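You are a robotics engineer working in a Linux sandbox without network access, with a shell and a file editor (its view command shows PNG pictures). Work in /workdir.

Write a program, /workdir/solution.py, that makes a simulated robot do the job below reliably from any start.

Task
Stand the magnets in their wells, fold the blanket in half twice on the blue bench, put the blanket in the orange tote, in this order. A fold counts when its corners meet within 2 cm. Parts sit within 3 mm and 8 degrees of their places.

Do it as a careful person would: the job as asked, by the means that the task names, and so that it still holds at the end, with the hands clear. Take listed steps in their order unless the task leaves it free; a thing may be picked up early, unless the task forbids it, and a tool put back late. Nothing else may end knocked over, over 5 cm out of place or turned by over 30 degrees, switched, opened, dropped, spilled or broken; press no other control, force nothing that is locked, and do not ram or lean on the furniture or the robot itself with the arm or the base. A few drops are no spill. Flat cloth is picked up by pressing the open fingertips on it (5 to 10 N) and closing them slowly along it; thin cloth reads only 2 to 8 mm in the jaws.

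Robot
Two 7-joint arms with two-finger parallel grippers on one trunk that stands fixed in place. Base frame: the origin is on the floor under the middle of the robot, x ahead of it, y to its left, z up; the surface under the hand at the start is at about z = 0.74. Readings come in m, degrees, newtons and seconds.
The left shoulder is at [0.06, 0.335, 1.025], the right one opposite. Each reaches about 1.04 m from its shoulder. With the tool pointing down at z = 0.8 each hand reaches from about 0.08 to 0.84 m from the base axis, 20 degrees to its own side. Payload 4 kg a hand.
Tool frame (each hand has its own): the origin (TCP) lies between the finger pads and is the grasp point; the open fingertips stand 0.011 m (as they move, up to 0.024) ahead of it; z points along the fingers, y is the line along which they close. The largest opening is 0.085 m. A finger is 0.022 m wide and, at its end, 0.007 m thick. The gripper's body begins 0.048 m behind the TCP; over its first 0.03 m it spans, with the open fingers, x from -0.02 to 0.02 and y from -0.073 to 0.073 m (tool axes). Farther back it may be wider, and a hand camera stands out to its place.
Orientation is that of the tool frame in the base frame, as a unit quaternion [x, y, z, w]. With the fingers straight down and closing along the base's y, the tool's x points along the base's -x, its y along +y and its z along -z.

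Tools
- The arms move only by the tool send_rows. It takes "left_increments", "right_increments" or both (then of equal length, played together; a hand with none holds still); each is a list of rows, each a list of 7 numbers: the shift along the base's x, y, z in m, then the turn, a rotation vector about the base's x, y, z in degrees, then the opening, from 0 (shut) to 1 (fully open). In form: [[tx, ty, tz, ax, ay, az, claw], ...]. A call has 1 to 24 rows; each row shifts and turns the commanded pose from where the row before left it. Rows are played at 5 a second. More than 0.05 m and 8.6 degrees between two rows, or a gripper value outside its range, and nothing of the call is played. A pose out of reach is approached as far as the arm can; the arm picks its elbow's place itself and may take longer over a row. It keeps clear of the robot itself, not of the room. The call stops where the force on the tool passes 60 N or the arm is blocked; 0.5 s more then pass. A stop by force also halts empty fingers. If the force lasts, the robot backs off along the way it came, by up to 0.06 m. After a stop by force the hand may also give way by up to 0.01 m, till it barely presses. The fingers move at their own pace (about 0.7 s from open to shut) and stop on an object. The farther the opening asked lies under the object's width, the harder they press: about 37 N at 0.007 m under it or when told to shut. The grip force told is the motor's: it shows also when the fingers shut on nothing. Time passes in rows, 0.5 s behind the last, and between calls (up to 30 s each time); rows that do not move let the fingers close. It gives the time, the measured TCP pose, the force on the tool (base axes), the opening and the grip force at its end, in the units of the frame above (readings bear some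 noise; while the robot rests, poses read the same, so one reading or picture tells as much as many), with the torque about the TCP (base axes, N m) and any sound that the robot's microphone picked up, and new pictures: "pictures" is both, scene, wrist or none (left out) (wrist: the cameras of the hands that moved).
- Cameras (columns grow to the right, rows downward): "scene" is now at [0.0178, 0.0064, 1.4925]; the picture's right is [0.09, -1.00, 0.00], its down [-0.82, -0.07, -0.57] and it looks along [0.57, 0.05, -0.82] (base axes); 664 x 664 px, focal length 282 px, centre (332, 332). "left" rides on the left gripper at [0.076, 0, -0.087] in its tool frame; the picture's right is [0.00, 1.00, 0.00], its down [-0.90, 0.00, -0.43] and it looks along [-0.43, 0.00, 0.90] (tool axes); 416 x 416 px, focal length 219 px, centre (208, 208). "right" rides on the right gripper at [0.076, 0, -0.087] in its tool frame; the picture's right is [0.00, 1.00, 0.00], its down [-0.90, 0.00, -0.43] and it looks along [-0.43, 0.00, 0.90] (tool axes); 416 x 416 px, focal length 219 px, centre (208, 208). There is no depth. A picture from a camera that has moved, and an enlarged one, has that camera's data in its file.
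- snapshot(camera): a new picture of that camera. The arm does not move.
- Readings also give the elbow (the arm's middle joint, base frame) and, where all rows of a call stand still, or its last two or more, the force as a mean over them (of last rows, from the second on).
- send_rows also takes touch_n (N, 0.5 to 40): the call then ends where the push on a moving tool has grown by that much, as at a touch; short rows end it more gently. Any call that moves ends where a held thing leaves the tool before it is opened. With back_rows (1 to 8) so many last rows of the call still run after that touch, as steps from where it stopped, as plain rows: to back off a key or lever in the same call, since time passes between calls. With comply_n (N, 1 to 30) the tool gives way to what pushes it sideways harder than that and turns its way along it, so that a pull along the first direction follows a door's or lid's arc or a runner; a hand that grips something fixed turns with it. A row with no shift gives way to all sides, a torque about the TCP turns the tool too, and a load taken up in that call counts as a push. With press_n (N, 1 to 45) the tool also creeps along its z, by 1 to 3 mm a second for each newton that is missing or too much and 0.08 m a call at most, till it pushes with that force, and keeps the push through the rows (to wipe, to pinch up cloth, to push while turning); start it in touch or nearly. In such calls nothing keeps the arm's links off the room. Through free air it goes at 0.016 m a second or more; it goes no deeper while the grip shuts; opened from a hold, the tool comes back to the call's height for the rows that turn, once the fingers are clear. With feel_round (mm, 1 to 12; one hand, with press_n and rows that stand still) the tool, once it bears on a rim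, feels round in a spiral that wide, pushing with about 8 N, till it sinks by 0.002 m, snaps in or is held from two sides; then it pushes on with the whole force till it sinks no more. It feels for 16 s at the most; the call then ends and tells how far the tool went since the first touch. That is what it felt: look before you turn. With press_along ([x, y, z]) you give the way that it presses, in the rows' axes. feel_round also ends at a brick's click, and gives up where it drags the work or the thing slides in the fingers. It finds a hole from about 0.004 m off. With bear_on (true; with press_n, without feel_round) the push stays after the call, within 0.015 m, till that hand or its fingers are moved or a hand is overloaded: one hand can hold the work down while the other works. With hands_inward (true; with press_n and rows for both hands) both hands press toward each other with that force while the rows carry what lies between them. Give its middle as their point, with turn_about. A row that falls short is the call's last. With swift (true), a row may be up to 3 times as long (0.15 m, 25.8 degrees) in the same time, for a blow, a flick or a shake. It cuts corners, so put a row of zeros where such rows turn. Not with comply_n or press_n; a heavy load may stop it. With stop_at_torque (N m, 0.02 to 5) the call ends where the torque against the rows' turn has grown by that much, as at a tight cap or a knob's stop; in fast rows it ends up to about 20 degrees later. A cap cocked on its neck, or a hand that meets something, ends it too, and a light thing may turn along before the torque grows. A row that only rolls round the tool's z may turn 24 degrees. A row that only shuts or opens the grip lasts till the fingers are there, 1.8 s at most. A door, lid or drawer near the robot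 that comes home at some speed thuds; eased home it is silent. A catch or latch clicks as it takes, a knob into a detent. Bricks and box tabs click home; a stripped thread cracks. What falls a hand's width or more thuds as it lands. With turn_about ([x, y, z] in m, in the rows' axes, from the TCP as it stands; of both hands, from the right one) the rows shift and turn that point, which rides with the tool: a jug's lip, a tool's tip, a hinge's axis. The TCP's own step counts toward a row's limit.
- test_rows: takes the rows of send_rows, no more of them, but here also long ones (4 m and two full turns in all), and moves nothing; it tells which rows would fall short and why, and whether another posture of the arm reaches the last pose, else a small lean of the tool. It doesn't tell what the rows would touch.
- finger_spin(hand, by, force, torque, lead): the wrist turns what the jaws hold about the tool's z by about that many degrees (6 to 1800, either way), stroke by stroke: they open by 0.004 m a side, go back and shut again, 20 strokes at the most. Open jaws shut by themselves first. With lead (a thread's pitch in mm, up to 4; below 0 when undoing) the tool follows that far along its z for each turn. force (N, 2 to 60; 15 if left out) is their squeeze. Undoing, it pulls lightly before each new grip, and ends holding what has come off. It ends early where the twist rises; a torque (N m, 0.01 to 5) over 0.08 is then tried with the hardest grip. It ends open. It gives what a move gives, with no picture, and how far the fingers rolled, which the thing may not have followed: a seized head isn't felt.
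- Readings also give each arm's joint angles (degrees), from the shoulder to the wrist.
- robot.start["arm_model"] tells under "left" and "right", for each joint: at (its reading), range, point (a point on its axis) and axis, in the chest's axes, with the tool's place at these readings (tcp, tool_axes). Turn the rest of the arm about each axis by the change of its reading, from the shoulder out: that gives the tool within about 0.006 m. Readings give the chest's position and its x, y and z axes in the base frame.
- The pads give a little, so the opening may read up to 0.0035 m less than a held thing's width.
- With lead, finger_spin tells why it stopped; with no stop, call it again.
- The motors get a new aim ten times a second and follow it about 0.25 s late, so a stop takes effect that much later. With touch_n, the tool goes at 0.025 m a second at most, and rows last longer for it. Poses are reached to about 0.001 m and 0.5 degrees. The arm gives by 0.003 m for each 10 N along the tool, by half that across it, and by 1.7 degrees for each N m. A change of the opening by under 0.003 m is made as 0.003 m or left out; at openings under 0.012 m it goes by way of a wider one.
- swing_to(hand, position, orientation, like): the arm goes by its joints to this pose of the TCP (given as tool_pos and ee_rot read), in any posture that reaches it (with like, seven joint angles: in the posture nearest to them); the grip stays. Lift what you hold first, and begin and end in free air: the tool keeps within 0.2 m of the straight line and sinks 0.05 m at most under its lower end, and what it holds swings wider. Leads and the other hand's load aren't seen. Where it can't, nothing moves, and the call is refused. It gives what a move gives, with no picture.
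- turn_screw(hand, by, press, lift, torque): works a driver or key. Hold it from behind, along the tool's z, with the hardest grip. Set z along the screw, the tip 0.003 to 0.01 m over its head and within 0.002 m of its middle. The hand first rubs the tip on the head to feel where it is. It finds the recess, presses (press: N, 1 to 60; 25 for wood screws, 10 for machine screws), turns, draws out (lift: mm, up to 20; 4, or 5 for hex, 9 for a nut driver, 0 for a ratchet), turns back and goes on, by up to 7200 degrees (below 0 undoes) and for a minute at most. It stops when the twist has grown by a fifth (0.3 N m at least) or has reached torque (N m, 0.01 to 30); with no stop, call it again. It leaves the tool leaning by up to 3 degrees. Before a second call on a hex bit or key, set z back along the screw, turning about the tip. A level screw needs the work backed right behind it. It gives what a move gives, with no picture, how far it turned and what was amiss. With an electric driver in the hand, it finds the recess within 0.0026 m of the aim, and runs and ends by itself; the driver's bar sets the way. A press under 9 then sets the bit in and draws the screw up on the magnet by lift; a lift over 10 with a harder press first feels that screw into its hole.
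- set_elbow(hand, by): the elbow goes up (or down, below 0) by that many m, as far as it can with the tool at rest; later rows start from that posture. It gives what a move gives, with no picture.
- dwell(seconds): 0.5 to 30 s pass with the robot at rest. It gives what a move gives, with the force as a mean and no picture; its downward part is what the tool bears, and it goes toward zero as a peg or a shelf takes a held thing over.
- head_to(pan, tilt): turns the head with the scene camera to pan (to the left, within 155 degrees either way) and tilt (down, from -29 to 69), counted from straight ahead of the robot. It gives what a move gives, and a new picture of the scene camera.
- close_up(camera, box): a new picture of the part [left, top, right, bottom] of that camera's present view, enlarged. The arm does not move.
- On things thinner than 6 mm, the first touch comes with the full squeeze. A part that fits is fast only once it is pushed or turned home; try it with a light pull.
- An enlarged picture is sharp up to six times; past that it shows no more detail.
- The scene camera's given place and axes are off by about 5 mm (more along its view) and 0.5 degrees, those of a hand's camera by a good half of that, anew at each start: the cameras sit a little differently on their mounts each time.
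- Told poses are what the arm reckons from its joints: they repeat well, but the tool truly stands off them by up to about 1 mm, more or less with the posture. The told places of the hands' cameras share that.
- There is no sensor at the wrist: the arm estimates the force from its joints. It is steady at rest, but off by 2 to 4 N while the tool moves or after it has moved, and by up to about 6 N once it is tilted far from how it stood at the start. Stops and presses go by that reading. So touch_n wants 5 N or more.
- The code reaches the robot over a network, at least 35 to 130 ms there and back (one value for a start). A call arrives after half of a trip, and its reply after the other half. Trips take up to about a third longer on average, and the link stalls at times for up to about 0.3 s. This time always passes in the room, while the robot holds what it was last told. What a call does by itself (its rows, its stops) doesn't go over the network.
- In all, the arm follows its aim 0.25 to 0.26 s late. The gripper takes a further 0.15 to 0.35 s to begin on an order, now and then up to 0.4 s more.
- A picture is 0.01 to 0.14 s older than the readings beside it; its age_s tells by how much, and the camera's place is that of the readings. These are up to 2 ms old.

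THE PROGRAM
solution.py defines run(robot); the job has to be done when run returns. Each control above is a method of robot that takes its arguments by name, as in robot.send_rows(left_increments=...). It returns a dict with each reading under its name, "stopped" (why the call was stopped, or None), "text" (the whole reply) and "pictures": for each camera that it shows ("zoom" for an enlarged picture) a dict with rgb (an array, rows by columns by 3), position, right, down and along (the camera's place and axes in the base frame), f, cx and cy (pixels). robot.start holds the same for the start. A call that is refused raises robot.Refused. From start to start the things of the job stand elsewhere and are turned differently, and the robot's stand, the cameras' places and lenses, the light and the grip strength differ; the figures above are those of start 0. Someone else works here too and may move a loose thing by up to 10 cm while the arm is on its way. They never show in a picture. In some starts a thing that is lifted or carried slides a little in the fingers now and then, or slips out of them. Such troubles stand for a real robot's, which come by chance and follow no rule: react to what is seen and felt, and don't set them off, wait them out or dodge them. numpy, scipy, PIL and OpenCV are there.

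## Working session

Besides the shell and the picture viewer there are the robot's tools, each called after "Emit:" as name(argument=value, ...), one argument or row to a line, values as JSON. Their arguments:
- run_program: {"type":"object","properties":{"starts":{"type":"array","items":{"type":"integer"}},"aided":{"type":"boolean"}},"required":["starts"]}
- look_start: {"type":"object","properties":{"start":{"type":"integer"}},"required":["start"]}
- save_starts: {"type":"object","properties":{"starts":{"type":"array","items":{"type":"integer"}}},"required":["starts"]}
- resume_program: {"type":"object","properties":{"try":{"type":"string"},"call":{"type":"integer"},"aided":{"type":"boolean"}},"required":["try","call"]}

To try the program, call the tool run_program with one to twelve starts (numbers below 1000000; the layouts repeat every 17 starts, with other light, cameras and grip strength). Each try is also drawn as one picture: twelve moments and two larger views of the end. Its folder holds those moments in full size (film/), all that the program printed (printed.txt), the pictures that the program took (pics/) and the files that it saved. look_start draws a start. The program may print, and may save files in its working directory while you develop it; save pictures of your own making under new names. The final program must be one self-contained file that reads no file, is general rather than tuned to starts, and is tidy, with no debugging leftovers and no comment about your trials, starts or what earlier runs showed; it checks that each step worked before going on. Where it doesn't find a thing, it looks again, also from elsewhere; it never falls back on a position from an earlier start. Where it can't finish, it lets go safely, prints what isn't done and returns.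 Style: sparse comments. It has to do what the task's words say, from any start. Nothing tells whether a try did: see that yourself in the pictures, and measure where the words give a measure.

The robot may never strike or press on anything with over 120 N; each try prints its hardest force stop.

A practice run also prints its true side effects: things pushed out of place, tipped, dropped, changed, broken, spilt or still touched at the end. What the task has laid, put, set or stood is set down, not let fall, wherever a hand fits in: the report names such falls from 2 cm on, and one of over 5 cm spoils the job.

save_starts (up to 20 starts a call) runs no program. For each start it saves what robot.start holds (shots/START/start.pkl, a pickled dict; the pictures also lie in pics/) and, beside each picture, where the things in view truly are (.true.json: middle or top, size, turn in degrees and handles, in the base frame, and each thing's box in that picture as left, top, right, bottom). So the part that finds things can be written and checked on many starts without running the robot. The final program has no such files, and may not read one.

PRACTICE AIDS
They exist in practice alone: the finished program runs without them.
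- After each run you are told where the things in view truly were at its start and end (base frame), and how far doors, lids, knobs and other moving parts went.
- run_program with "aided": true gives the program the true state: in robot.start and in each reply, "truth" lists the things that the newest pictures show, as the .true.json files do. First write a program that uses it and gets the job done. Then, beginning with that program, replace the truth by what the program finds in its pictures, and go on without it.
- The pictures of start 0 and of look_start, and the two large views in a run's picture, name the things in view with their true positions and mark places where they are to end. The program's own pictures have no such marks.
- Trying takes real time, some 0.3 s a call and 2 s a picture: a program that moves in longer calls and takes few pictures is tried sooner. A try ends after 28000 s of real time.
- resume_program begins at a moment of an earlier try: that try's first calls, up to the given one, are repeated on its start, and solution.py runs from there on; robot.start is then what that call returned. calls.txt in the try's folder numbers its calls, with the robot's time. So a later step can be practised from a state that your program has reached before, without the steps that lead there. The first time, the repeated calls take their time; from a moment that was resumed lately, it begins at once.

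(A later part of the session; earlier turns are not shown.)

```bash
cd /workdir && sed -n 280,296p dev/cloth.py; echo ------; cat dev/t1.py; echo -----; cat dev/t9.py; echo -----; cat dev/t10.py; echo ----; cat dev/t11.py; echo ----; cat dev/t12.py; echo ---; cat dev/t13.py; cat dev/lg.sh dev/sum.sh dev/mont.py; cat dev/chk_plan.py dev/bench_truth.py
```

```text
    def hanging_mask(self, view):
        labels, _ = ndimage.label(view.yellow())
        x = view.pixel(at(self.axis, view.place[2] + 0.1))[0]
        strip = labels[:6, max(int(x) - 110, 0):int(x) + 110]
        counts = np.bincount(strip.ravel(), minlength=2)[1:]
        return ndimage.binary_dilation(np.isin(labels, 1 + np.flatnonzero(counts > 12)))

    def level_with_eye(self, taker):
        """Lowers the blanket until its end is level with the free hand's camera."""
        arms, holder = self.arms, OTHER[taker]
        for _ in range(5):
            view = arms.look(taker)
            rows, columns = np.nonzero(self.hanging_mask(view))
            rise = 0.14
            if len(rows) > 50:
                rays = view.ray(np.c_[columns, rows])
                rise = (rays[:, 2] / norm(rays[:, :2])).min() * norm((self.axis - view.place)[:2])
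------

def run(robot):
    robot = Spy(robot)
    try:
        arms = Arms(robot)
        bench = Bench(robot.truth['tote'])
        t=_time.time()
        b = Blanket(arms, bench)
        print('plan', _time.time()-t, b.axis, b.take_heading, b.flaps.origin, b.flaps.az, b.keeper, b.crease.origin, b.crease.az)
        for h in HANDS: arms.swing(h, b.rest_pose(h))
        b.hold_short_edge()
        arms.look('scene')
        b.lay_out()
    except Exception:
        print(_tb.format_exc())
        arms.look('scene')
-----

def run(robot):
    robot = Spy(robot)
    try:
        arms = Arms(robot)
        arms.look('scene')
        bench = Bench(dict(centre=[0.52,-0.265,0.756], yaw=-90))
        b = Blanket.__new__(Blanket); b.arms, b.bench = arms, bench
        O = dict(opening=0.05, inset=0.028, aim=0.0, tilts=(0, 25))
        O.update(KKK); print(O)
        mm = lambda x: np.round(1000 * np.array(x)).astype(int).tolist()
        def state(name):
            c = robot.corners(); print(name, mm(c - c.mean(0)), 'worst', mm(max(norm(p - q) for p in c for q in c)), [arms.gap(h) for h in HANDS], robot.truth['blanket']['top_z'])
        f = line(np.array([0.557, 0.088, TOP]), np.array([0.373, 0.082, TOP])).shifted(O['aim'])
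        grips = {h: pose(f(0, SIDE[h] * (0.116 - O['inset'])), f.az + 90, t) for h, t in zip(HANDS, O['tilts'])}
        b.pinch(grips, O['opening'])
        print('gaps', [arms.gap(h) for h in HANDS])
        g, sign = b.lay(f, grips, SHORT / 2, LONG / 2, lambda g: 5 * norm(g.origin - [0.43, 0.1, TOP]))
        state('LAID')
        b.sweep_off(HANDS, sign * g.ahead)
        state('FREE')
        arms.look('left'); arms.look('right')
        b.measure(g, SHORT / 2, LONG / 2)
    except Exception:
        print(_tb.format_exc())
        arms.look('scene')
-----

def run(robot):
    robot = Spy(robot)
    try:
        arms = Arms(robot)
        arms.look('scene')
        bench = Bench(dict(centre=[0.52,-0.265,0.756], yaw=-90))
        b = Blanket.__new__(Blanket); b.arms, b.bench = arms, bench
        O = dict(opening=0.058, bite=0.036, side='long', extra=0.0)
        O.update(KKK); print(O)
        mm = lambda x: np.round(1000 * np.array(x)).astype(int).tolist()
        def state(name):
            c = robot.corners(); print(name, mm(c - c.mean(0)), 'worst', mm(max(norm(p - q) for p in c for q in c)), [arms.gap(h) for h in HANDS], robot.truth['blanket']['top_z'])
        tote = Frame(bench.origin + 0.0275 * bench.ahead, 0.0)
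        if O['side'] == 'long':
            out = way(0.0); q = pose(np.array([0.51 - O['bite'], 0.044, TOP]), 90, 10); length = 0.183; g = Frame(tote.origin + 0.008 * bench.left, -90.0); az = 0
        else:
            out = way(90.0); q = pose(np.array([0.42, 0.162 - O['bite'], TOP]), 0, 10); length = 0.235; g = Frame(tote.origin, 180.0); az = 90
        b.reach({'right': moved(q, 0.06 * UP)})
        b.pinch({'right': q}, O['opening'], outer={'right': out})
        arms.look('right')
        state('PINCH')
        hang = length - O['bite']
        track = [pose(g(a - length / 2, 0, up + 0.005), az, 10) for a, up in trail(hang)]
        arms.go('right', moved(q, (hang + 0.05) * UP), step=0.035, rest=2)
        p = arms.tip('right')
        arms.go('left', pose(at(p, 0.87) + 0.25 * way(60.0), -120, 80), pictures='both')
        state('HANG')
        arms.go('right', moved(track[0], 0.025 * UP), step=0.035, rest=2)
        arms.go('right', *track, step=0.028, pictures='both')
        state('LAID')
        b.sweep_off(['right'], g.ahead)
        arms.claw['right'] = 1.0
        arms.view_from('right', b.eye('right', tote.origin, 0.16, 0.0))
        state('FREE')
    except Exception:
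        print(_tb.format_exc())
        arms.look('scene')
----

def run(robot):
    robot = Spy(robot)
    try:
        arms = Arms(robot)
        arms.look('scene')
        bench = Bench(dict(centre=[0.52,-0.265,0.756], yaw=-90))
        b = Blanket.__new__(Blanket); b.arms, b.bench = arms, bench
        O = dict(shut=0.0, bite=0.03, inset=0.026, opening=0.058, tilts=(-10, 30), side=1, force=8)
        O.update(KKK); print(O)
        mm = lambda x: np.round(1000 * np.array(x)).astype(int).tolist()
        def state(name, g):
            c = robot.corners(); d = c - c[3]
            print(name, mm(np.c_[d @ g.ahead, d @ g.left, d[:, 2]][:3]), 'worst', mm(max(norm(p - q) for p in c for q in c)), [(arms.gap(h), arms.now[h + '_grasp_force']) for h in HANDS], robot.truth['blanket']['top_z'])
        start = Frame(np.array([0.51 - O['bite'], 0.042, TOP]), 0.0)
        w = LONG / 4 - O['inset']
        grips = {h: pose(start(0, SIDE[h] * w), 90, t) for h, t in zip(HANDS, O['tilts'])}
        print('clear', clearance(grips))
        b.reach({h: moved(q, 0.06 * UP) for h, q in grips.items()})
        state('START', start)
        opening = O['opening']; travel = opening / 2 * start.ahead
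        for h in HANDS: arms.claw[h] = opening / STROKE
        arms.glide({h: [moved(q, travel + up * UP) for up in (0.05, 0.0045)] for h, q in grips.items()})
        widths = np.r_[np.full(3, opening), np.linspace(opening, 0.014, round(opening / 0.007)), O['shut'], O['shut']]
        creep = np.diff(np.r_[opening, np.maximum(widths, 0.004)]) / opening
        arms.play({h: np.c_[creep[:, None] * travel, np.zeros((len(widths), 3)), widths / STROKE] for h in HANDS}, press_n=O['force'], press_along=[0, 0, -1])
        for h in HANDS: arms.claw[h] = O['shut'] / STROKE
        arms.look('right')
        hang = 0.183 - O['bite']
        arms.glide({h: [moved(q, (hang + 0.05) * UP)] for h, q in grips.items()}, step=0.035, rest=3)
        state('HANG', start)
        f = Frame(np.array([0.5475, -0.265, TOP + 0.008]), -90.0)
        def poses(g): return {h: pose(g(0, SIDE[h] * w), 90 + g.az, t, 15 * (h == 'left')) for h, t in zip(HANDS, O['tilts'])}
        st = [f.shifted(a - 0.09, up) for a, up in trail(hang)]
        arms.glide({h: [poses(st[0].shifted(0, 0.02))[h]] for h in HANDS}, step=0.035, rest=2)
        state('HANG', f)
        arms.glide({h: [poses(g)[h] for g in st] for h in HANDS}, step=0.028)
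        b.sweep_off(HANDS, f.ahead)
        state('FREE', f)
        arms.look('right')
    except Exception:
        print(_tb.format_exc())
        arms.look('scene')
----

def run(robot):
    robot = Spy(robot)
    try:
        arms = Arms(robot)
        for h in HANDS: arms.swing(h, arms.rest_pose(h))
        for h in HANDS: arms.look(h)
        m = Magnets(arms, sight_tote(arms))
        print('rough', m.tote.origin, m.tote.az, m.tote.length, m.tote.width, robot.truth.get('tote'))
        print('RESULT', m.stand())
        bench = survey_bench(arms, m.tote)
        print('bench', bench.front.az, m.tote.local(bench.front.origin), m.tote.local(bench.middle), bench.room(bench.middle), m.tote.local(bench.heap))
    except Exception:
        print(_tb.format_exc())
        arms.look('scene')
---

def run(robot):
    robot = Spy(robot)
    try:
        arms = Arms.__new__(Arms); arms.robot = robot; arms.now = robot.start; arms.claw = {h: 1.0 for h in HANDS}; arms.gain = {}; arms.shift = {}
        arms.focus = np.array([0.73, 0.16, TOP])
        tote = Tote.__new__(Tote); Frame.__init__(tote, np.array([0.62, -0.065, TOP]), 0); tote.length, tote.width = 0.345, 0.228
        m = Magnets(arms, tote); m.seats = [(-0.1455, 0.0438 * k) for k in (0, 1, 2)]
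        print('RESULT', m.stand())
    except Exception:
        print(_tb.format_exc())
        arms.look('scene')
#!/bin/sh
sed -e 's/send_rows //; s/<_run_code//; s/<_run_module_as_main//; s/real=[0-9]*//; s/ q\[[^]]*\]//g; s/np.float64//g; s/array//g; s/F\[[^]]*\] //g' runs/$1*/log.txt | cut -c1-${2:-170}
#!/bin/sh
# usage: sum.sh run-prefix
for d in runs/$1_start*; do echo "== $d"; grep -E '^## |Setback|Error|out of reach' $d/log.txt | grep -v -E '^## (Trace|plan)|raise ' | cut -c1-${2:-200}; done
import sys
from PIL import Image, ImageDraw
def mont(files, out, cols=4, size=480):
    rows=(len(files)+cols-1)//cols
    W=Image.new('RGB',(cols*size,rows*size))
    for i,f in enumerate(files):
        im=Image.open(f).convert('RGB'); im.thumbnail((size,size)) if max(im.size)>size else None
        k=size/max(im.size); im=im.resize((int(im.size[0]*k),int(im.size[1]*k)),Image.LANCZOS)
        ImageDraw.Draw(im).text((4,4),f.split('/')[-1],fill='red')
        W.paste(im,((i%cols)*size,(i//cols)*size))
    W.save(out)
if __name__=='__main__':
    mont(sys.argv[4:],sys.argv[1],int(sys.argv[2]),int(sys.argv[3]))
import sys, json, time, pickle
src=''.join(open('/workdir/dev/'+f).read() for f in ('core.py','bench_truth.py','cloth.py'))
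exec(src)
np.set_printoptions(precision=2,suppress=True,linewidth=200,legacy='1.25')
def show(tr):
    for h in HANDS: print('      ',h[0],' '.join('%.2f(%d,%d,%d)'%(norm(joints(h,p[h])[0]-SHOULDER[h]),wrap(p[h][3]-outward(h,joints(h,p[h])[0])),p[h][4],p[h][5]) for p in tr))
    print('       clr',np.array([clearance(p) for p in tr]))
for s in map(int,sys.argv[1:] or [0,2,3,4,5,1,7,9,14,15]):
    T={t['name']:t for t in (lambda d: d if isinstance(d,list) else d['things'])(json.load(open(f'/workdir/shots/{s}/pics/000_scene.true.json')))}
    bench=Bench(T['tote']); t=time.time()
    print('=====',s)
    b=Blanket(None,bench)
    uv=lambda p: np.array([(p-bench.origin)@bench.ahead,(p-bench.origin)@bench.left])
    H=heading(bench.ahead)
    def lay(name,e,gr,L,W,out):
        f,sign,oe=b.plan_laying(e,gr,L,W,out)
        print('  ',name,uv(f.origin),f.az-H,sign,oe,'%.1fs'%(time.time()-t)); show([gr]+[b.pair(o)[0] for o in b.track(e,gr,f,sign,L,oe)])
        return f,sign
    e=b.stage.shifted(HEM)
    gr={h: easiest(h, e(0,SIDE[h]*(SHORT/2-BITE)), e.az, 20, (10, 40))[0] for h in HANDS}
    print('  stage',uv(b.stage.origin),b.stage.az-H)
    f,_=lay('sheet',e,gr,LONG,SHORT,lambda g: 2 * b.astride(g, SHORT)[1])
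    g,sign=lay('fold1',f,b.astride(f,SHORT)[0],LONG/2,SHORT,lambda f: 2*b.across(f).min(0))
    turn=(90,-90)[b.across(g).argmin()]; hinge=-sign*turn//90
    k=Frame(g.origin,g.az+turn)
    g,sign=lay('fold2',k,b.astride(k,LONG/2)[0],SHORT/2,LONG/2,lambda g: 2 * b.astride(g, LONG / 2)[1])
    gr,tr=b.put_away(Frame(g(sign*SHORT/4),g.az+90-90*sign)); show([gr]+[b.pair(o)[0] for o in tr])


class Bench:
    def __init__(self, tote):
        self.ahead = way(tote['yaw'] + 90.0); self.left = np.cross(UP, self.ahead); self.origin = at(tote['centre'], TOP)
        self.middle = self.origin + 0.42 * self.left
        u, v = np.meshgrid(np.arange(-0.2, 0.42, 0.015), np.arange(0.13, 0.7, 0.015))
        self.spots = self.origin + u.reshape(-1, 1) * self.ahead + v.reshape(-1, 1) * self.left

    def room(self, p):
        u, v = (p[..., :3] - self.origin) @ self.ahead, (p[..., :3] - self.origin) @ self.left
        return np.minimum.reduce([u + 0.21, 0.42 - u, v - 0.118, 0.71 - v])

    def headroom(self, centres, radii):
        v = (centres - self.origin) @ self.left
        u = (centres - self.origin) @ self.ahead
        inside = np.maximum(abs(v) - 0.112, abs(u - 0.0275) - 0.145) + 0.7 * radii < 0
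        floor = TOP + np.where(v - 0.7 * radii < 0.118, np.where(inside, 0.008, 0.036), 0) + np.where(v + radii > 0.71, 0.13, 0)
        return (centres[..., 2] - radii - floor).min(-1)

    def edge(self, margin):
        v = np.arange(0.118 + margin, 0.71 - margin, 0.01)[:, None]
        return Frame(self.origin - 0.21 * self.ahead + v * self.left, np.full(len(v), heading(self.ahead)))
```

```bash
cd /workdir && ls runs/007_start1 runs/007_start1/pics | head -80; cat runs/007_start1/calls.txt | head -100 | cut -c1-120; ls runs/007_start1/film
```

```text
runs/007_start1:
calls.txt
film
film.png
log.txt
pics
printed.txt
solution.py

runs/007_start1/pics:
000_left.json
000_left.png
000_right.json
000_right.png
000_scene.json
000_scene.png
005_right.json
005_right.png
014_left.json
014_left.png
016_left.json
016_left.png
018_left.json
018_left.png
019_left.json
019_left.png
031_right.json
031_right.png
032_right.json
032_right.png
045_left.json
045_left.png
050_left.json
050_left.png
056_left.json
056_left.png
071_right.json
071_right.png
073_right.json
073_right.png
074_right.json
074_right.png
084_left.json
084_left.png
089_left.json
089_left.png
097_scene.json
097_scene.png
098_left.json
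098_left.png
098_right.json
098_right.png
101_left.json
101_left.png
101_right.json
101_right.png
101_scene.json
101_scene.png
1 7.2 s swing_to
2 15.2 s swing_to
3 18.4 s send_rows
4 21.3 s send_rows
5 25.6 s send_rows
6 26.5 s send_rows
7 31.4 s send_rows
8 40.5 s swing_to
9 40.6 s snapshot
10 42.5 s send_rows
11 42.6 s snapshot
12 43.7 s send_rows
13 43.8 s snapshot
14 45.5 s send_rows
15 49.1 s send_rows
16 51.0 s send_rows
17 55.2 s send_rows
18 56.9 s send_rows
19 58.7 s send_rows
20 61.6 s send_rows
21 69.3 s swing_to
22 69.3 s snapshot
23 71.1 s send_rows
24 73.9 s send_rows
25 76.1 s send_rows
26 80.7 s send_rows
27 83.0 s send_rows
28 88.0 s send_rows
29 89.5 s send_rows
30 91.2 s send_rows
31 99.7 s swing_to
32 102.6 s send_rows
33 105.0 s send_rows
34 108.5 s send_rows
35 109.4 s send_rows
36 111.8 s send_rows
37 114.3 s send_rows
38 121.5 s send_rows
39 122.7 s send_rows
40 125.3 s send_rows
41 127.9 s send_rows
42 136.0 s send_rows
43 136.8 s send_rows
44 138.6 s send_rows
45 142.4 s send_rows
46 143.7 s send_rows
47 146.8 s send_rows
48 148.5 s send_rows
49 151.1 s send_rows
50 157.6 s swing_to
51 157.7 s snapshot
52 158.8 s send_rows
53 158.9 s snapshot
54 160.8 s send_rows
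55 163.8 s send_rows
56 169.3 s send_rows
57 174.0 s send_rows
58 176.1 s send_rows
59 181.1 s send_rows
60 182.8 s send_rows
61 184.6 s send_rows
62 187.3 s send_rows
63 189.7 s send_rows
64 202.0 s send_rows
65 203.3 s send_rows
66 205.7 s send_rows
67 208.1 s send_rows
68 212.0 s send_rows
69 212.9 s send_rows
70 214.7 s send_rows
71 218.0 s send_rows
72 219.9 s send_rows
73 219.9 s snapshot
74 226.6 s send_rows
75 229.4 s send_rows
76 230.7 s send_rows
77 232.5 s send_rows
00_0s.png
01_15s.png
02_41s.png
03_51s.png
04_76s.png
05_89s.png
06_112s.png
07_128s.png
08_158s.png
09_181s.png
10_220s.png
11_232s.png
```

View /workdir/runs/007_start1/film.png

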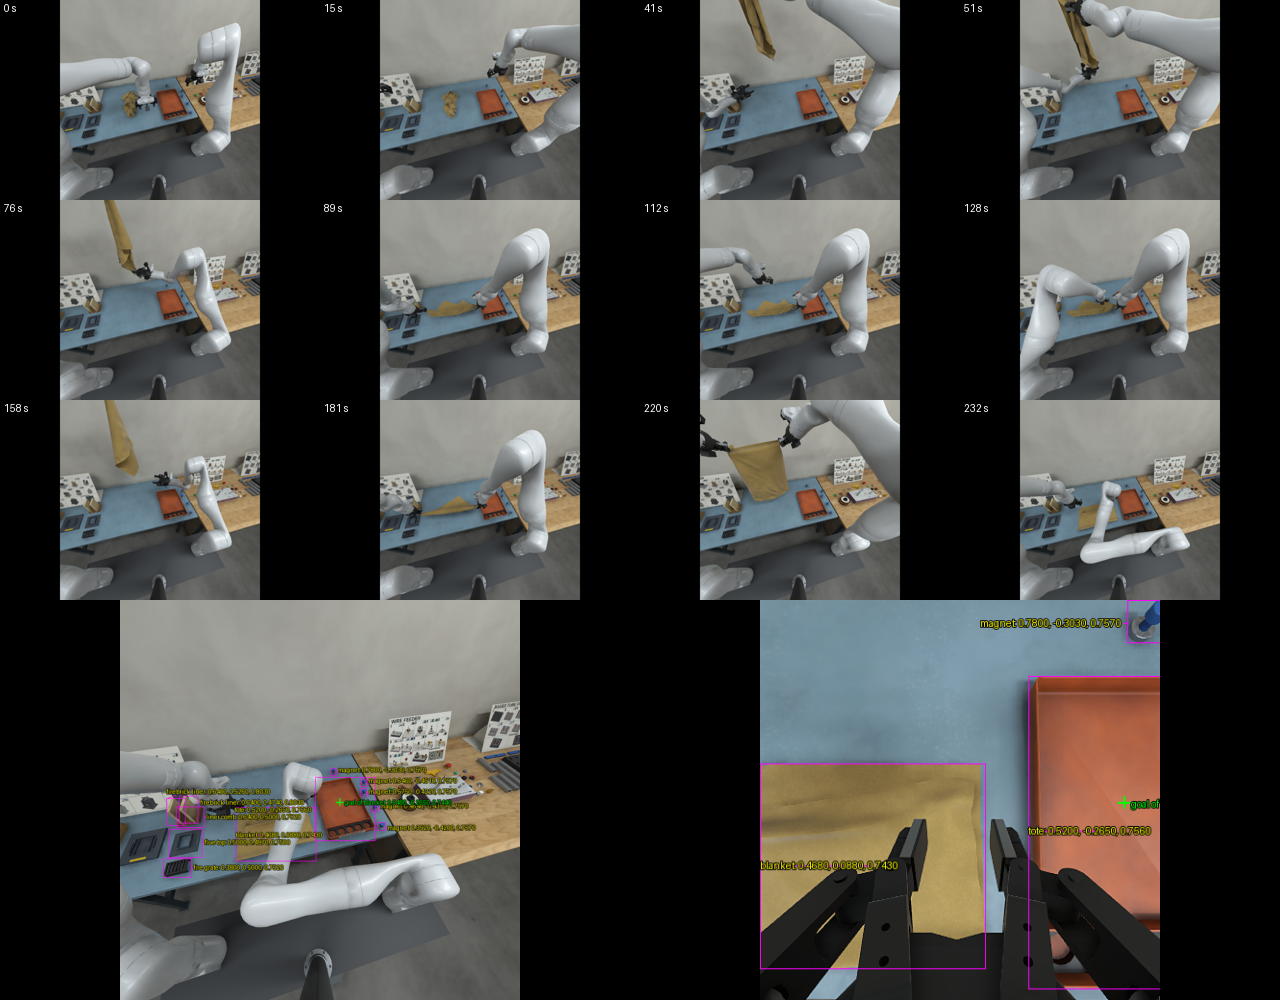

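```bash
cd /workdir && sh dev/sum.sh 007 220; ls runs/024_start1/pics runs/027_start1/pics runs/033_start1/pics | grep png | tr '\n' ' '; sh dev/sum.sh 024 250;  sh dev/sum.sh 027 250; sh dev/sum.sh 033 250
```

```text
== runs/007_start0
## end [0.725 0.236 1.051]
## length 0.40948215443620706
## end [0.713 0.262 1.048]
## length 0.49188358820865496
## span 0.5393841291890016
## flap [0.655 0.224 0.742] [-0.999  0.036 -0.   ] True
## flap [0.665 0.219 0.742] [-1.    -0.028 -0.   ] True
## flap [0.671 0.21  0.742] [-1.    -0.004 -0.   ] True
## edge 0.3694184908333191
<run_path>.Setback: the hanging blanket is not in view
== runs/007_start1
## end [0.752 0.012 1.041]
## length 0.4106685370721437
## end [0.695 0.024 1.047]
## length 0.4932000000000001
## span 0.5304153448965775
## flap [0.639 0.013 0.742] [-0.986  0.167  0.   ] True
## flap [0.647 0.005 0.742] [-0.988  0.157  0.   ] True
## flap [ 0.654 -0.001  0.742] [-0.987  0.163  0.   ] True
## edge 0.23256773636223937
## end [0.721 0.047 1.038]
## length 0.5341000000000002
## span 0.5603789105430258
## flap [0.725 0.044 0.742] [-0.994  0.107 -0.   ] True
## flap [0.727 0.041 0.742] [-0.994  0.107 -0.   ] True
## edge 0.29538869940768775
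## spread {'left': (array([0.578, 0.268, 0.742]), array([-0.707, -0.707,  0.   ]), True), 'right': (array([ 0.591, -0.082,  0.742]), array([-0.689,  0.725, -0.   ]), True)}
== runs/007_start13
## end [0.717 0.176 1.033]
## length 0.5070711039360365
## span 0.5514501493800518
## flap [0.502 0.096 0.742] [-0.779  0.628  0.   ] False
<run_path>.Setback: the blanket slipped out
== runs/007_start2
## end [0.646 0.132 1.084]
## length 0.4859123255751159
## end [0.678 0.141 1.042]
## length 0.4585844358560278
## end [0.649 0.121 1.032]
## length 0.4836260136277002
## span 0.5362809981311404
## flap [0.619 0.272 0.742] [-0.998 -0.064 -0.   ] True
## flap [0.625 0.263 0.742] [-0.997 -0.079 -0.   ] True
## flap [0.634 0.251 0.742] [-0.999 -0.038  0.   ] True
<run_path>.Setback: the blanket slipped out
== runs/007_start7
## end [0.7   0.031 1.038]
## length 0.48818514083471176
     > right hand out of reach, approached as far as the arm can: row 1 (row 1: joint 5, 7 at its end (1 is at the shoulder); short by 0.007 m and 2.0 degrees)
     > right hand out of reach, approached as far as the arm can: row 5 (row 5: joint 5, 7 at its end (1 is at the shoulder); short by 0.011 m and 1.0 degrees)
<run_path>.Setback: a hand did not get to its place
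== runs/007_start9
## end [0.635 0.023 1.042]
## length 0.47829999999999995
## end [0.627 0.003 1.057]
## length 0.4829174257504978
## end [0.613 0.021 1.042]
## length 0.47473437844570676
## span 0.5252545422566647
## flap [ 0.686 -0.026  0.742] [-0.999  0.05   0.   ] True
## flap [ 0.692 -0.023  0.742] [-0.997  0.074  0.   ] True
## edge 0.26434956874409116
<run_path>.Setback: the blanket slipped out
099_scene.png 100_scene.png 110_left.png 110_right.png 120_left.png 120_right.png 122_left.png 122_right.png 134_left.png 134_right.png 137_left.png 137_right.png 149_left.png 149_right.png 150_scene.png 124_left.png 124_right.png 125_scene.png 126_left.png 126_right.png 130_left.png 131_right.png 140_left.png 140_right.png 143_left.png 143_right.png 148_left.png 149_right.png 151_scene.png 145_left.png 145_right.png 146_scene.png 155_left.png 156_right.png 159_left.png 159_right.png == runs/024_start1
## stage 0.1830106483451954
## corners [(array([0.474, 0.293]), True), (array([ 0.497, -0.06 ]), True)]
## laying 0.7562637296095495 [0.59  0.075 0.74 ] 3.8011896558382148 1
## corners [(array([0.792, 0.245]), True), (array([0.32 , 0.221]), True), (array([ 0.807, -0.102]), True), (array([ 0.336, -0.116]), True)]
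## size [np.float64(0.4734926927177459), np.float64(0.4708076795635198)] [0.348 0.337] 0.9697431610942251
## corners [(array([0.792, 0.244]), True), (array([0.318, 0.22 ]), True), (array([ 0.806, -0.1  ]), True), (array([ 0.335, -0.117]), True)]
## crease [0.563 0.062 0.74 ] 2.5932049772185946 0.341121332513932
## laying 0.8283578757535469 [0.605 0.09  0.74 ] -12.406795022781406 1
## corners [(array([ 0.672, -0.114]), True), (array([0.772, 0.217]), True), (array([ 0.443, -0.046]), True), (array([0.533, 0.275]), False)]
## size [np.float64(0.3464341788482128), np.float64(0.3327782262913833)] [0.239 0.246] 1.0232097264437692
## corners [(array([ 0.673, -0.113]), True), (array([0.773, 0.219]), True), (array([ 0.444, -0.05 ]), True), (array([0.534, 0.293]), True)]
## crease [0.606 0.087 0.74 ] -106.52687037677916 0.24356985425239563
## laying 0.3926088666211399 [0.62  0.105 0.74 ] -76.52687037677916 1
## corners [(array([0.765, 0.059]), True), (array([0.727, 0.228]), True), (array([ 0.541, -0.012]), True), (array([0.496, 0.156]), True)]
## size [np.float64(0.17304416073484696), np.float64(0.17409415660121447)] [0.235 0.242] 1.0769908814589668
== runs/027_start1
## {'opening': 0.065, 'inset': 0.024, 'mode': 'edge', 'shift': 0.0, 'release': 'sweep', 'second': True}
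## BEFORE [[3, 4], [-3, 1]]
## PINCH (ahead half longer, lateral) [[6, 4], [-2, -2]] [0.0024, 0.0024]
## HANG [[9, 6, 30, 40], [8, -5, 45, 41]]
## LAID (ahead half minus other) [[2, 12, 1, 1], [9, 2, 1, 1]] [0.0024, 0.0027]
## FREE [[2, 11, 1, 1], [10, 2, 1, 1]] 0.757
## corners [(array([ 0.587, -0.086]), True), (array([0.574, 0.271]), True), (array([ 0.349, -0.091]), True), (array([0.345, 0.26 ]), True)]
## BEFORE [[-5, 2], [8, -6]]
## PINCH (ahead half longer, lateral) [[7, 22], [20, 14]] [0.0041, 0.0112]
## HANG [[-6, 26, 23, 23], [8, 13, 36, 43]]
<run_path>.Setback: the arms would meet
== runs/033_start1
## {'opening': 0.05, 'inset': 0.028, 'aim': 0.0, 'tilts': (0, 25)}
## gaps [0.0051, 0.0041]
## laying [(np.float64(6.5), array([0.56 , 0.285]), -80.63232116056584, -1, False), (np.float64(7.4), array([0.485, 0.105]), -95.63232116056584, 1, False), (np.float64(2.1), array([0.428, 0.05 ]), -1.4210854715202004e-14, 1, True)]
## LAID [[2, -3, -2], [2, 7, 3], [-7, -2, 0], [2, -2, 0]] worst 12 [0.0051, 0.0037] 0.769
## FREE [[-2, -2, -2], [13, 0, 2], [-11, 1, 1], [-2, 0, 0]] worst 24 [0.0265, 0.0255] 0.762
## corners [(array([0.509, 0.162]), True), (array([0.33 , 0.162]), True), (array([ 0.51 , -0.079]), True), (array([ 0.327, -0.066]), False)]
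## size [np.float64(0.17903229472432694), np.float64(0.18345734138641256)] [0.242 0.228] 1.0789604863221887
```

```bash
cd /workdir && sh dev/lg.sh 033_start1 230 | tail -60; for r in 034 035 036 037; do sh dev/sum.sh $r 250; done
```

```text
[1] snapshot look t=None  scene
     c [[0.348, -0.095, 0.741], [0.343, 0.25, 0.741], [0.345, 0.261, 0.741], [0.358, -0.093, 0.741]] open 0.51 top 0.757
## {'opening': 0.05, 'inset': 0.028, 'aim': 0.0, 'tilts': (0, 25)}
[2] pinch t=326.1   | l [0.553 0.088 0.745] gap 0.0503 g0.0 | r [0.378 0.082 0.746] gap 0.05 g0.0
[3] pinch t=336.6   | l [0.554 0.088 0.742] gap 0.0054 g4.7 | r [0.379 0.084 0.747] gap 0.0041 g4.6
     c [[0.347, -0.074, 0.741], [0.345, 0.23, 0.741], [0.347, 0.242, 0.741], [0.355, -0.072, 0.741]] open 0.46 top 0.763
[4] pinch t=337.8   | l [0.553 0.088 0.762] gap 0.0051 g4.7 | r [0.379 0.082 0.767] gap 0.0041 g4.4
     c [[0.346, -0.076, 0.741], [0.343, 0.226, 0.741], [0.344, 0.238, 0.741], [0.355, -0.074, 0.741]] open 0.45 top 0.78
## gaps [0.0051, 0.0041]
## laying [((6.5), ([0.56 , 0.285]), -80.63232116056584, -1, False), ((7.4), ([0.485, 0.105]), -95.63232116056584, 1, False), ((2.1), ([0.428, 0.05 ]), -1.4210854715202004e-14, 1, True)]
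[5] lay t=343.1   | l [0.271 0.138 0.925] gap 0.0051 g3.6 | r [ 0.27  -0.037  0.925] gap 0.0037 g3.8
     c [[0.28, -0.071, 0.764], [0.261, -0.054, 0.769], [0.278, -0.068, 0.759], [0.279, -0.067, 0.763]] open 0.06 top 0.942
[6] lay t=346.8   | l [0.485 0.138 0.754] gap 0.0051 g3.5 | r [ 0.485 -0.038  0.755] gap 0.0037 g3.4
     c [[0.332, -0.072, 0.741], [0.332, -0.062, 0.746], [0.323, -0.07, 0.743], [0.332, -0.07, 0.743]] open 0.25 top 0.769
## LAID [[2, -3, -2], [2, 7, 3], [-7, -2, 0], [2, -2, 0]] worst 12 [0.0051, 0.0037] 0.769
[7] grip<sweep_off t=348.0   | l [0.485 0.139 0.755] gap 0.0265 g0.1 | r [ 0.485 -0.038  0.755] gap 0.0255 g0.0
     c [[0.331, -0.071, 0.741], [0.332, -0.061, 0.746], [0.323, -0.069, 0.743], [0.331, -0.069, 0.743]] open 0.26 top 0.763
[8] sweep_off t=350.3   | l [0.525 0.138 0.835] gap 0.0265 g0.0 | r [ 0.525 -0.038  0.835] gap 0.0255 g0.1
     c [[0.332, -0.072, 0.741], [0.347, -0.07, 0.745], [0.323, -0.069, 0.744], [0.332, -0.07, 0.743]] open 0.27 top 0.762
## FREE [[-2, -2, -2], [13, 0, 2], [-11, 1, 1], [-2, 0, 0]] worst 24 [0.0265, 0.0255] 0.762
[9] snapshot look t=None  left
[10] snapshot look t=None  right
[11] reach<inspect<measure t=354.0   | l [0.533 0.495 1.059] gap 0.0847 g0.1
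[12] swing_to swing<reach<inspect t=357.7   | r [ 0.557 -0.276  1.06 ] gap 0.0255 g0.0
[13] reach<inspect<measure t=361.0  right+left | l [0.364 0.099 0.946] gap 0.0847 g0.0 | r [ 0.556 -0.276  1.06 ] gap 0.0853 g0.1
## corners [(([0.509, 0.162]), True), (([0.33 , 0.162]), True), (([ 0.51 , -0.079]), True), (([ 0.327, -0.066]), False)]
## size [(0.17903229472432694), (0.18345734138641256)] [0.242 0.228] 1.0789604863221887
== runs/034_start1
## {'opening': 0.058, 'bite': 0.036, 'side': 'long', 'extra': 0.0}
## PINCH [[-1, -3, -2], [13, 1, 2], [-11, 2, 1], [-2, 1, -1]] worst 24 [0.0847, 0.0044] 0.784
     > left hand out of reach, approached as far as the arm can: row 22 (row 22: joint 6 at its end (1 is at the shoulder); short by 0.009 m and 4.0 degrees)
## HANG [[20, 8, -14], [-19, 1, 18], [-3, -3, -4], [2, -5, -2]] worst 51 [0.0847, 0.0044] 0.957
## LAID [[26, 5, 4], [-3, -13, -3], [-17, 4, 1], [-8, 5, -2]] worst 43 [0.0847, 0.0041] 0.778
## FREE [[27, 7, 1], [-1, -18, -1], [-16, 5, 1], [-8, 5, 0]] worst 43 [0.0847, 0.0853] 0.78
== runs/035_start1
## put [(np.float64(5.258970845948204), array([ 0.546, -0.255,  0.748]), array(90.)), (np.float64(6.708499940852027), array([ 0.546, -0.255,  0.748]), array(-90.))]
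## FREE [[-15, 13, 17], [10, -21, -8], [4, 2, -12], [-1, 6, 1]] worst 49 [0.0258, 0.0255] 0.777
## FREE [[-15, 13, 17], [10, -21, -8], [4, 2, -12], [-1, 6, 1]] worst 49 [0.0853, 0.0853] 0.777
== runs/036_start1
## {'shut': 0.0, 'bite': 0.03, 'inset': 0.026, 'opening': 0.058, 'tilts': (5, 35), 'side': 1, 'force': 8}
## clear 0.049499284666826696
## START [[0, -2, -2], [15, 0, 2], [-9, 1, 1]] worst 24 [(0.0847, 0.0), (0.0853, 0.0)] 0.762
## HANG [[37, -61, 16], [11, -68, 58], [-12, 0, 0]] worst 92 [(0.0031, 31.6), (0.0024, 31.5)] 0.949
## HANG [[41, -97, 23], [9, -104, 65], [-11, 2, 1]] worst 125 [(0.0031, 31.1), (0.0024, 30.2)] 0.956
     > left hand out of reach, approached as far as the arm can: row 8 (row 8: joint 4 at its end (1 is at the shoulder); short by 0.018 m and 0.0 degrees)
<run_path>.Setback: a hand did not get to its place
== runs/037_start1
## {'shut': 0.0045, 'bite': 0.036, 'inset': 0.026, 'opening': 0.058, 'tilts': (5, 35), 'side': 1, 'force': 8}
## clear 0.049499284666826696
## START [[0, -2, -2], [15, 0, 2], [-9, 1, 1]] worst 24 [(0.0847, 0.0), (0.0853, 0.0)] 0.762
## HANG [[3, -1, -9], [-16, -2, 29], [-5, -3, -5]] worst 42 [(0.0054, 4.7), (0.0044, 2.5)] 0.952
## HANG [[1, -5, -1], [-24, -8, 37], [-1, -4, 3]] worst 46 [(0.0054, 3.6), (0.0041, 1.0)] 0.96
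     > left hand out of reach, approached as far as the arm can: row 8 (row 8: joint 4 at its end (1 is at the shoulder); short by 0.015 m and 0.0 degrees)
<run_path>.Setback: a hand did not get to its place
```

```bash
cd /workdir && ls runs/033_start1/pics runs/035_start1/pics runs/034_start1/pics runs/027_start1/pics | grep png | tr '\n' ' '; python3 dev/mont.py v/a.png 3 600 $(ls runs/033_start1/pics/*.png | tail -5) runs/035_start1/film/$(ls runs/035_start1/film | tail -1)
```

```text
124_left.png 124_right.png 125_scene.png 126_left.png 126_right.png 130_left.png 131_right.png 140_left.png 140_right.png 143_left.png 143_right.png 148_left.png 149_right.png 151_scene.png 145_left.png 145_right.png 146_scene.png 155_left.png 156_right.png 159_left.png 159_right.png 161_left.png 161_right.png 162_scene.png 163_left.png 163_right.png 167_right.png 169_left.png 169_scene.png 171_right.png 171_scene.png 174_right.png 162_left.png 162_right.png 163_scene.png 164_left.png 164_right.png 173_left.png 173_right.png 
```

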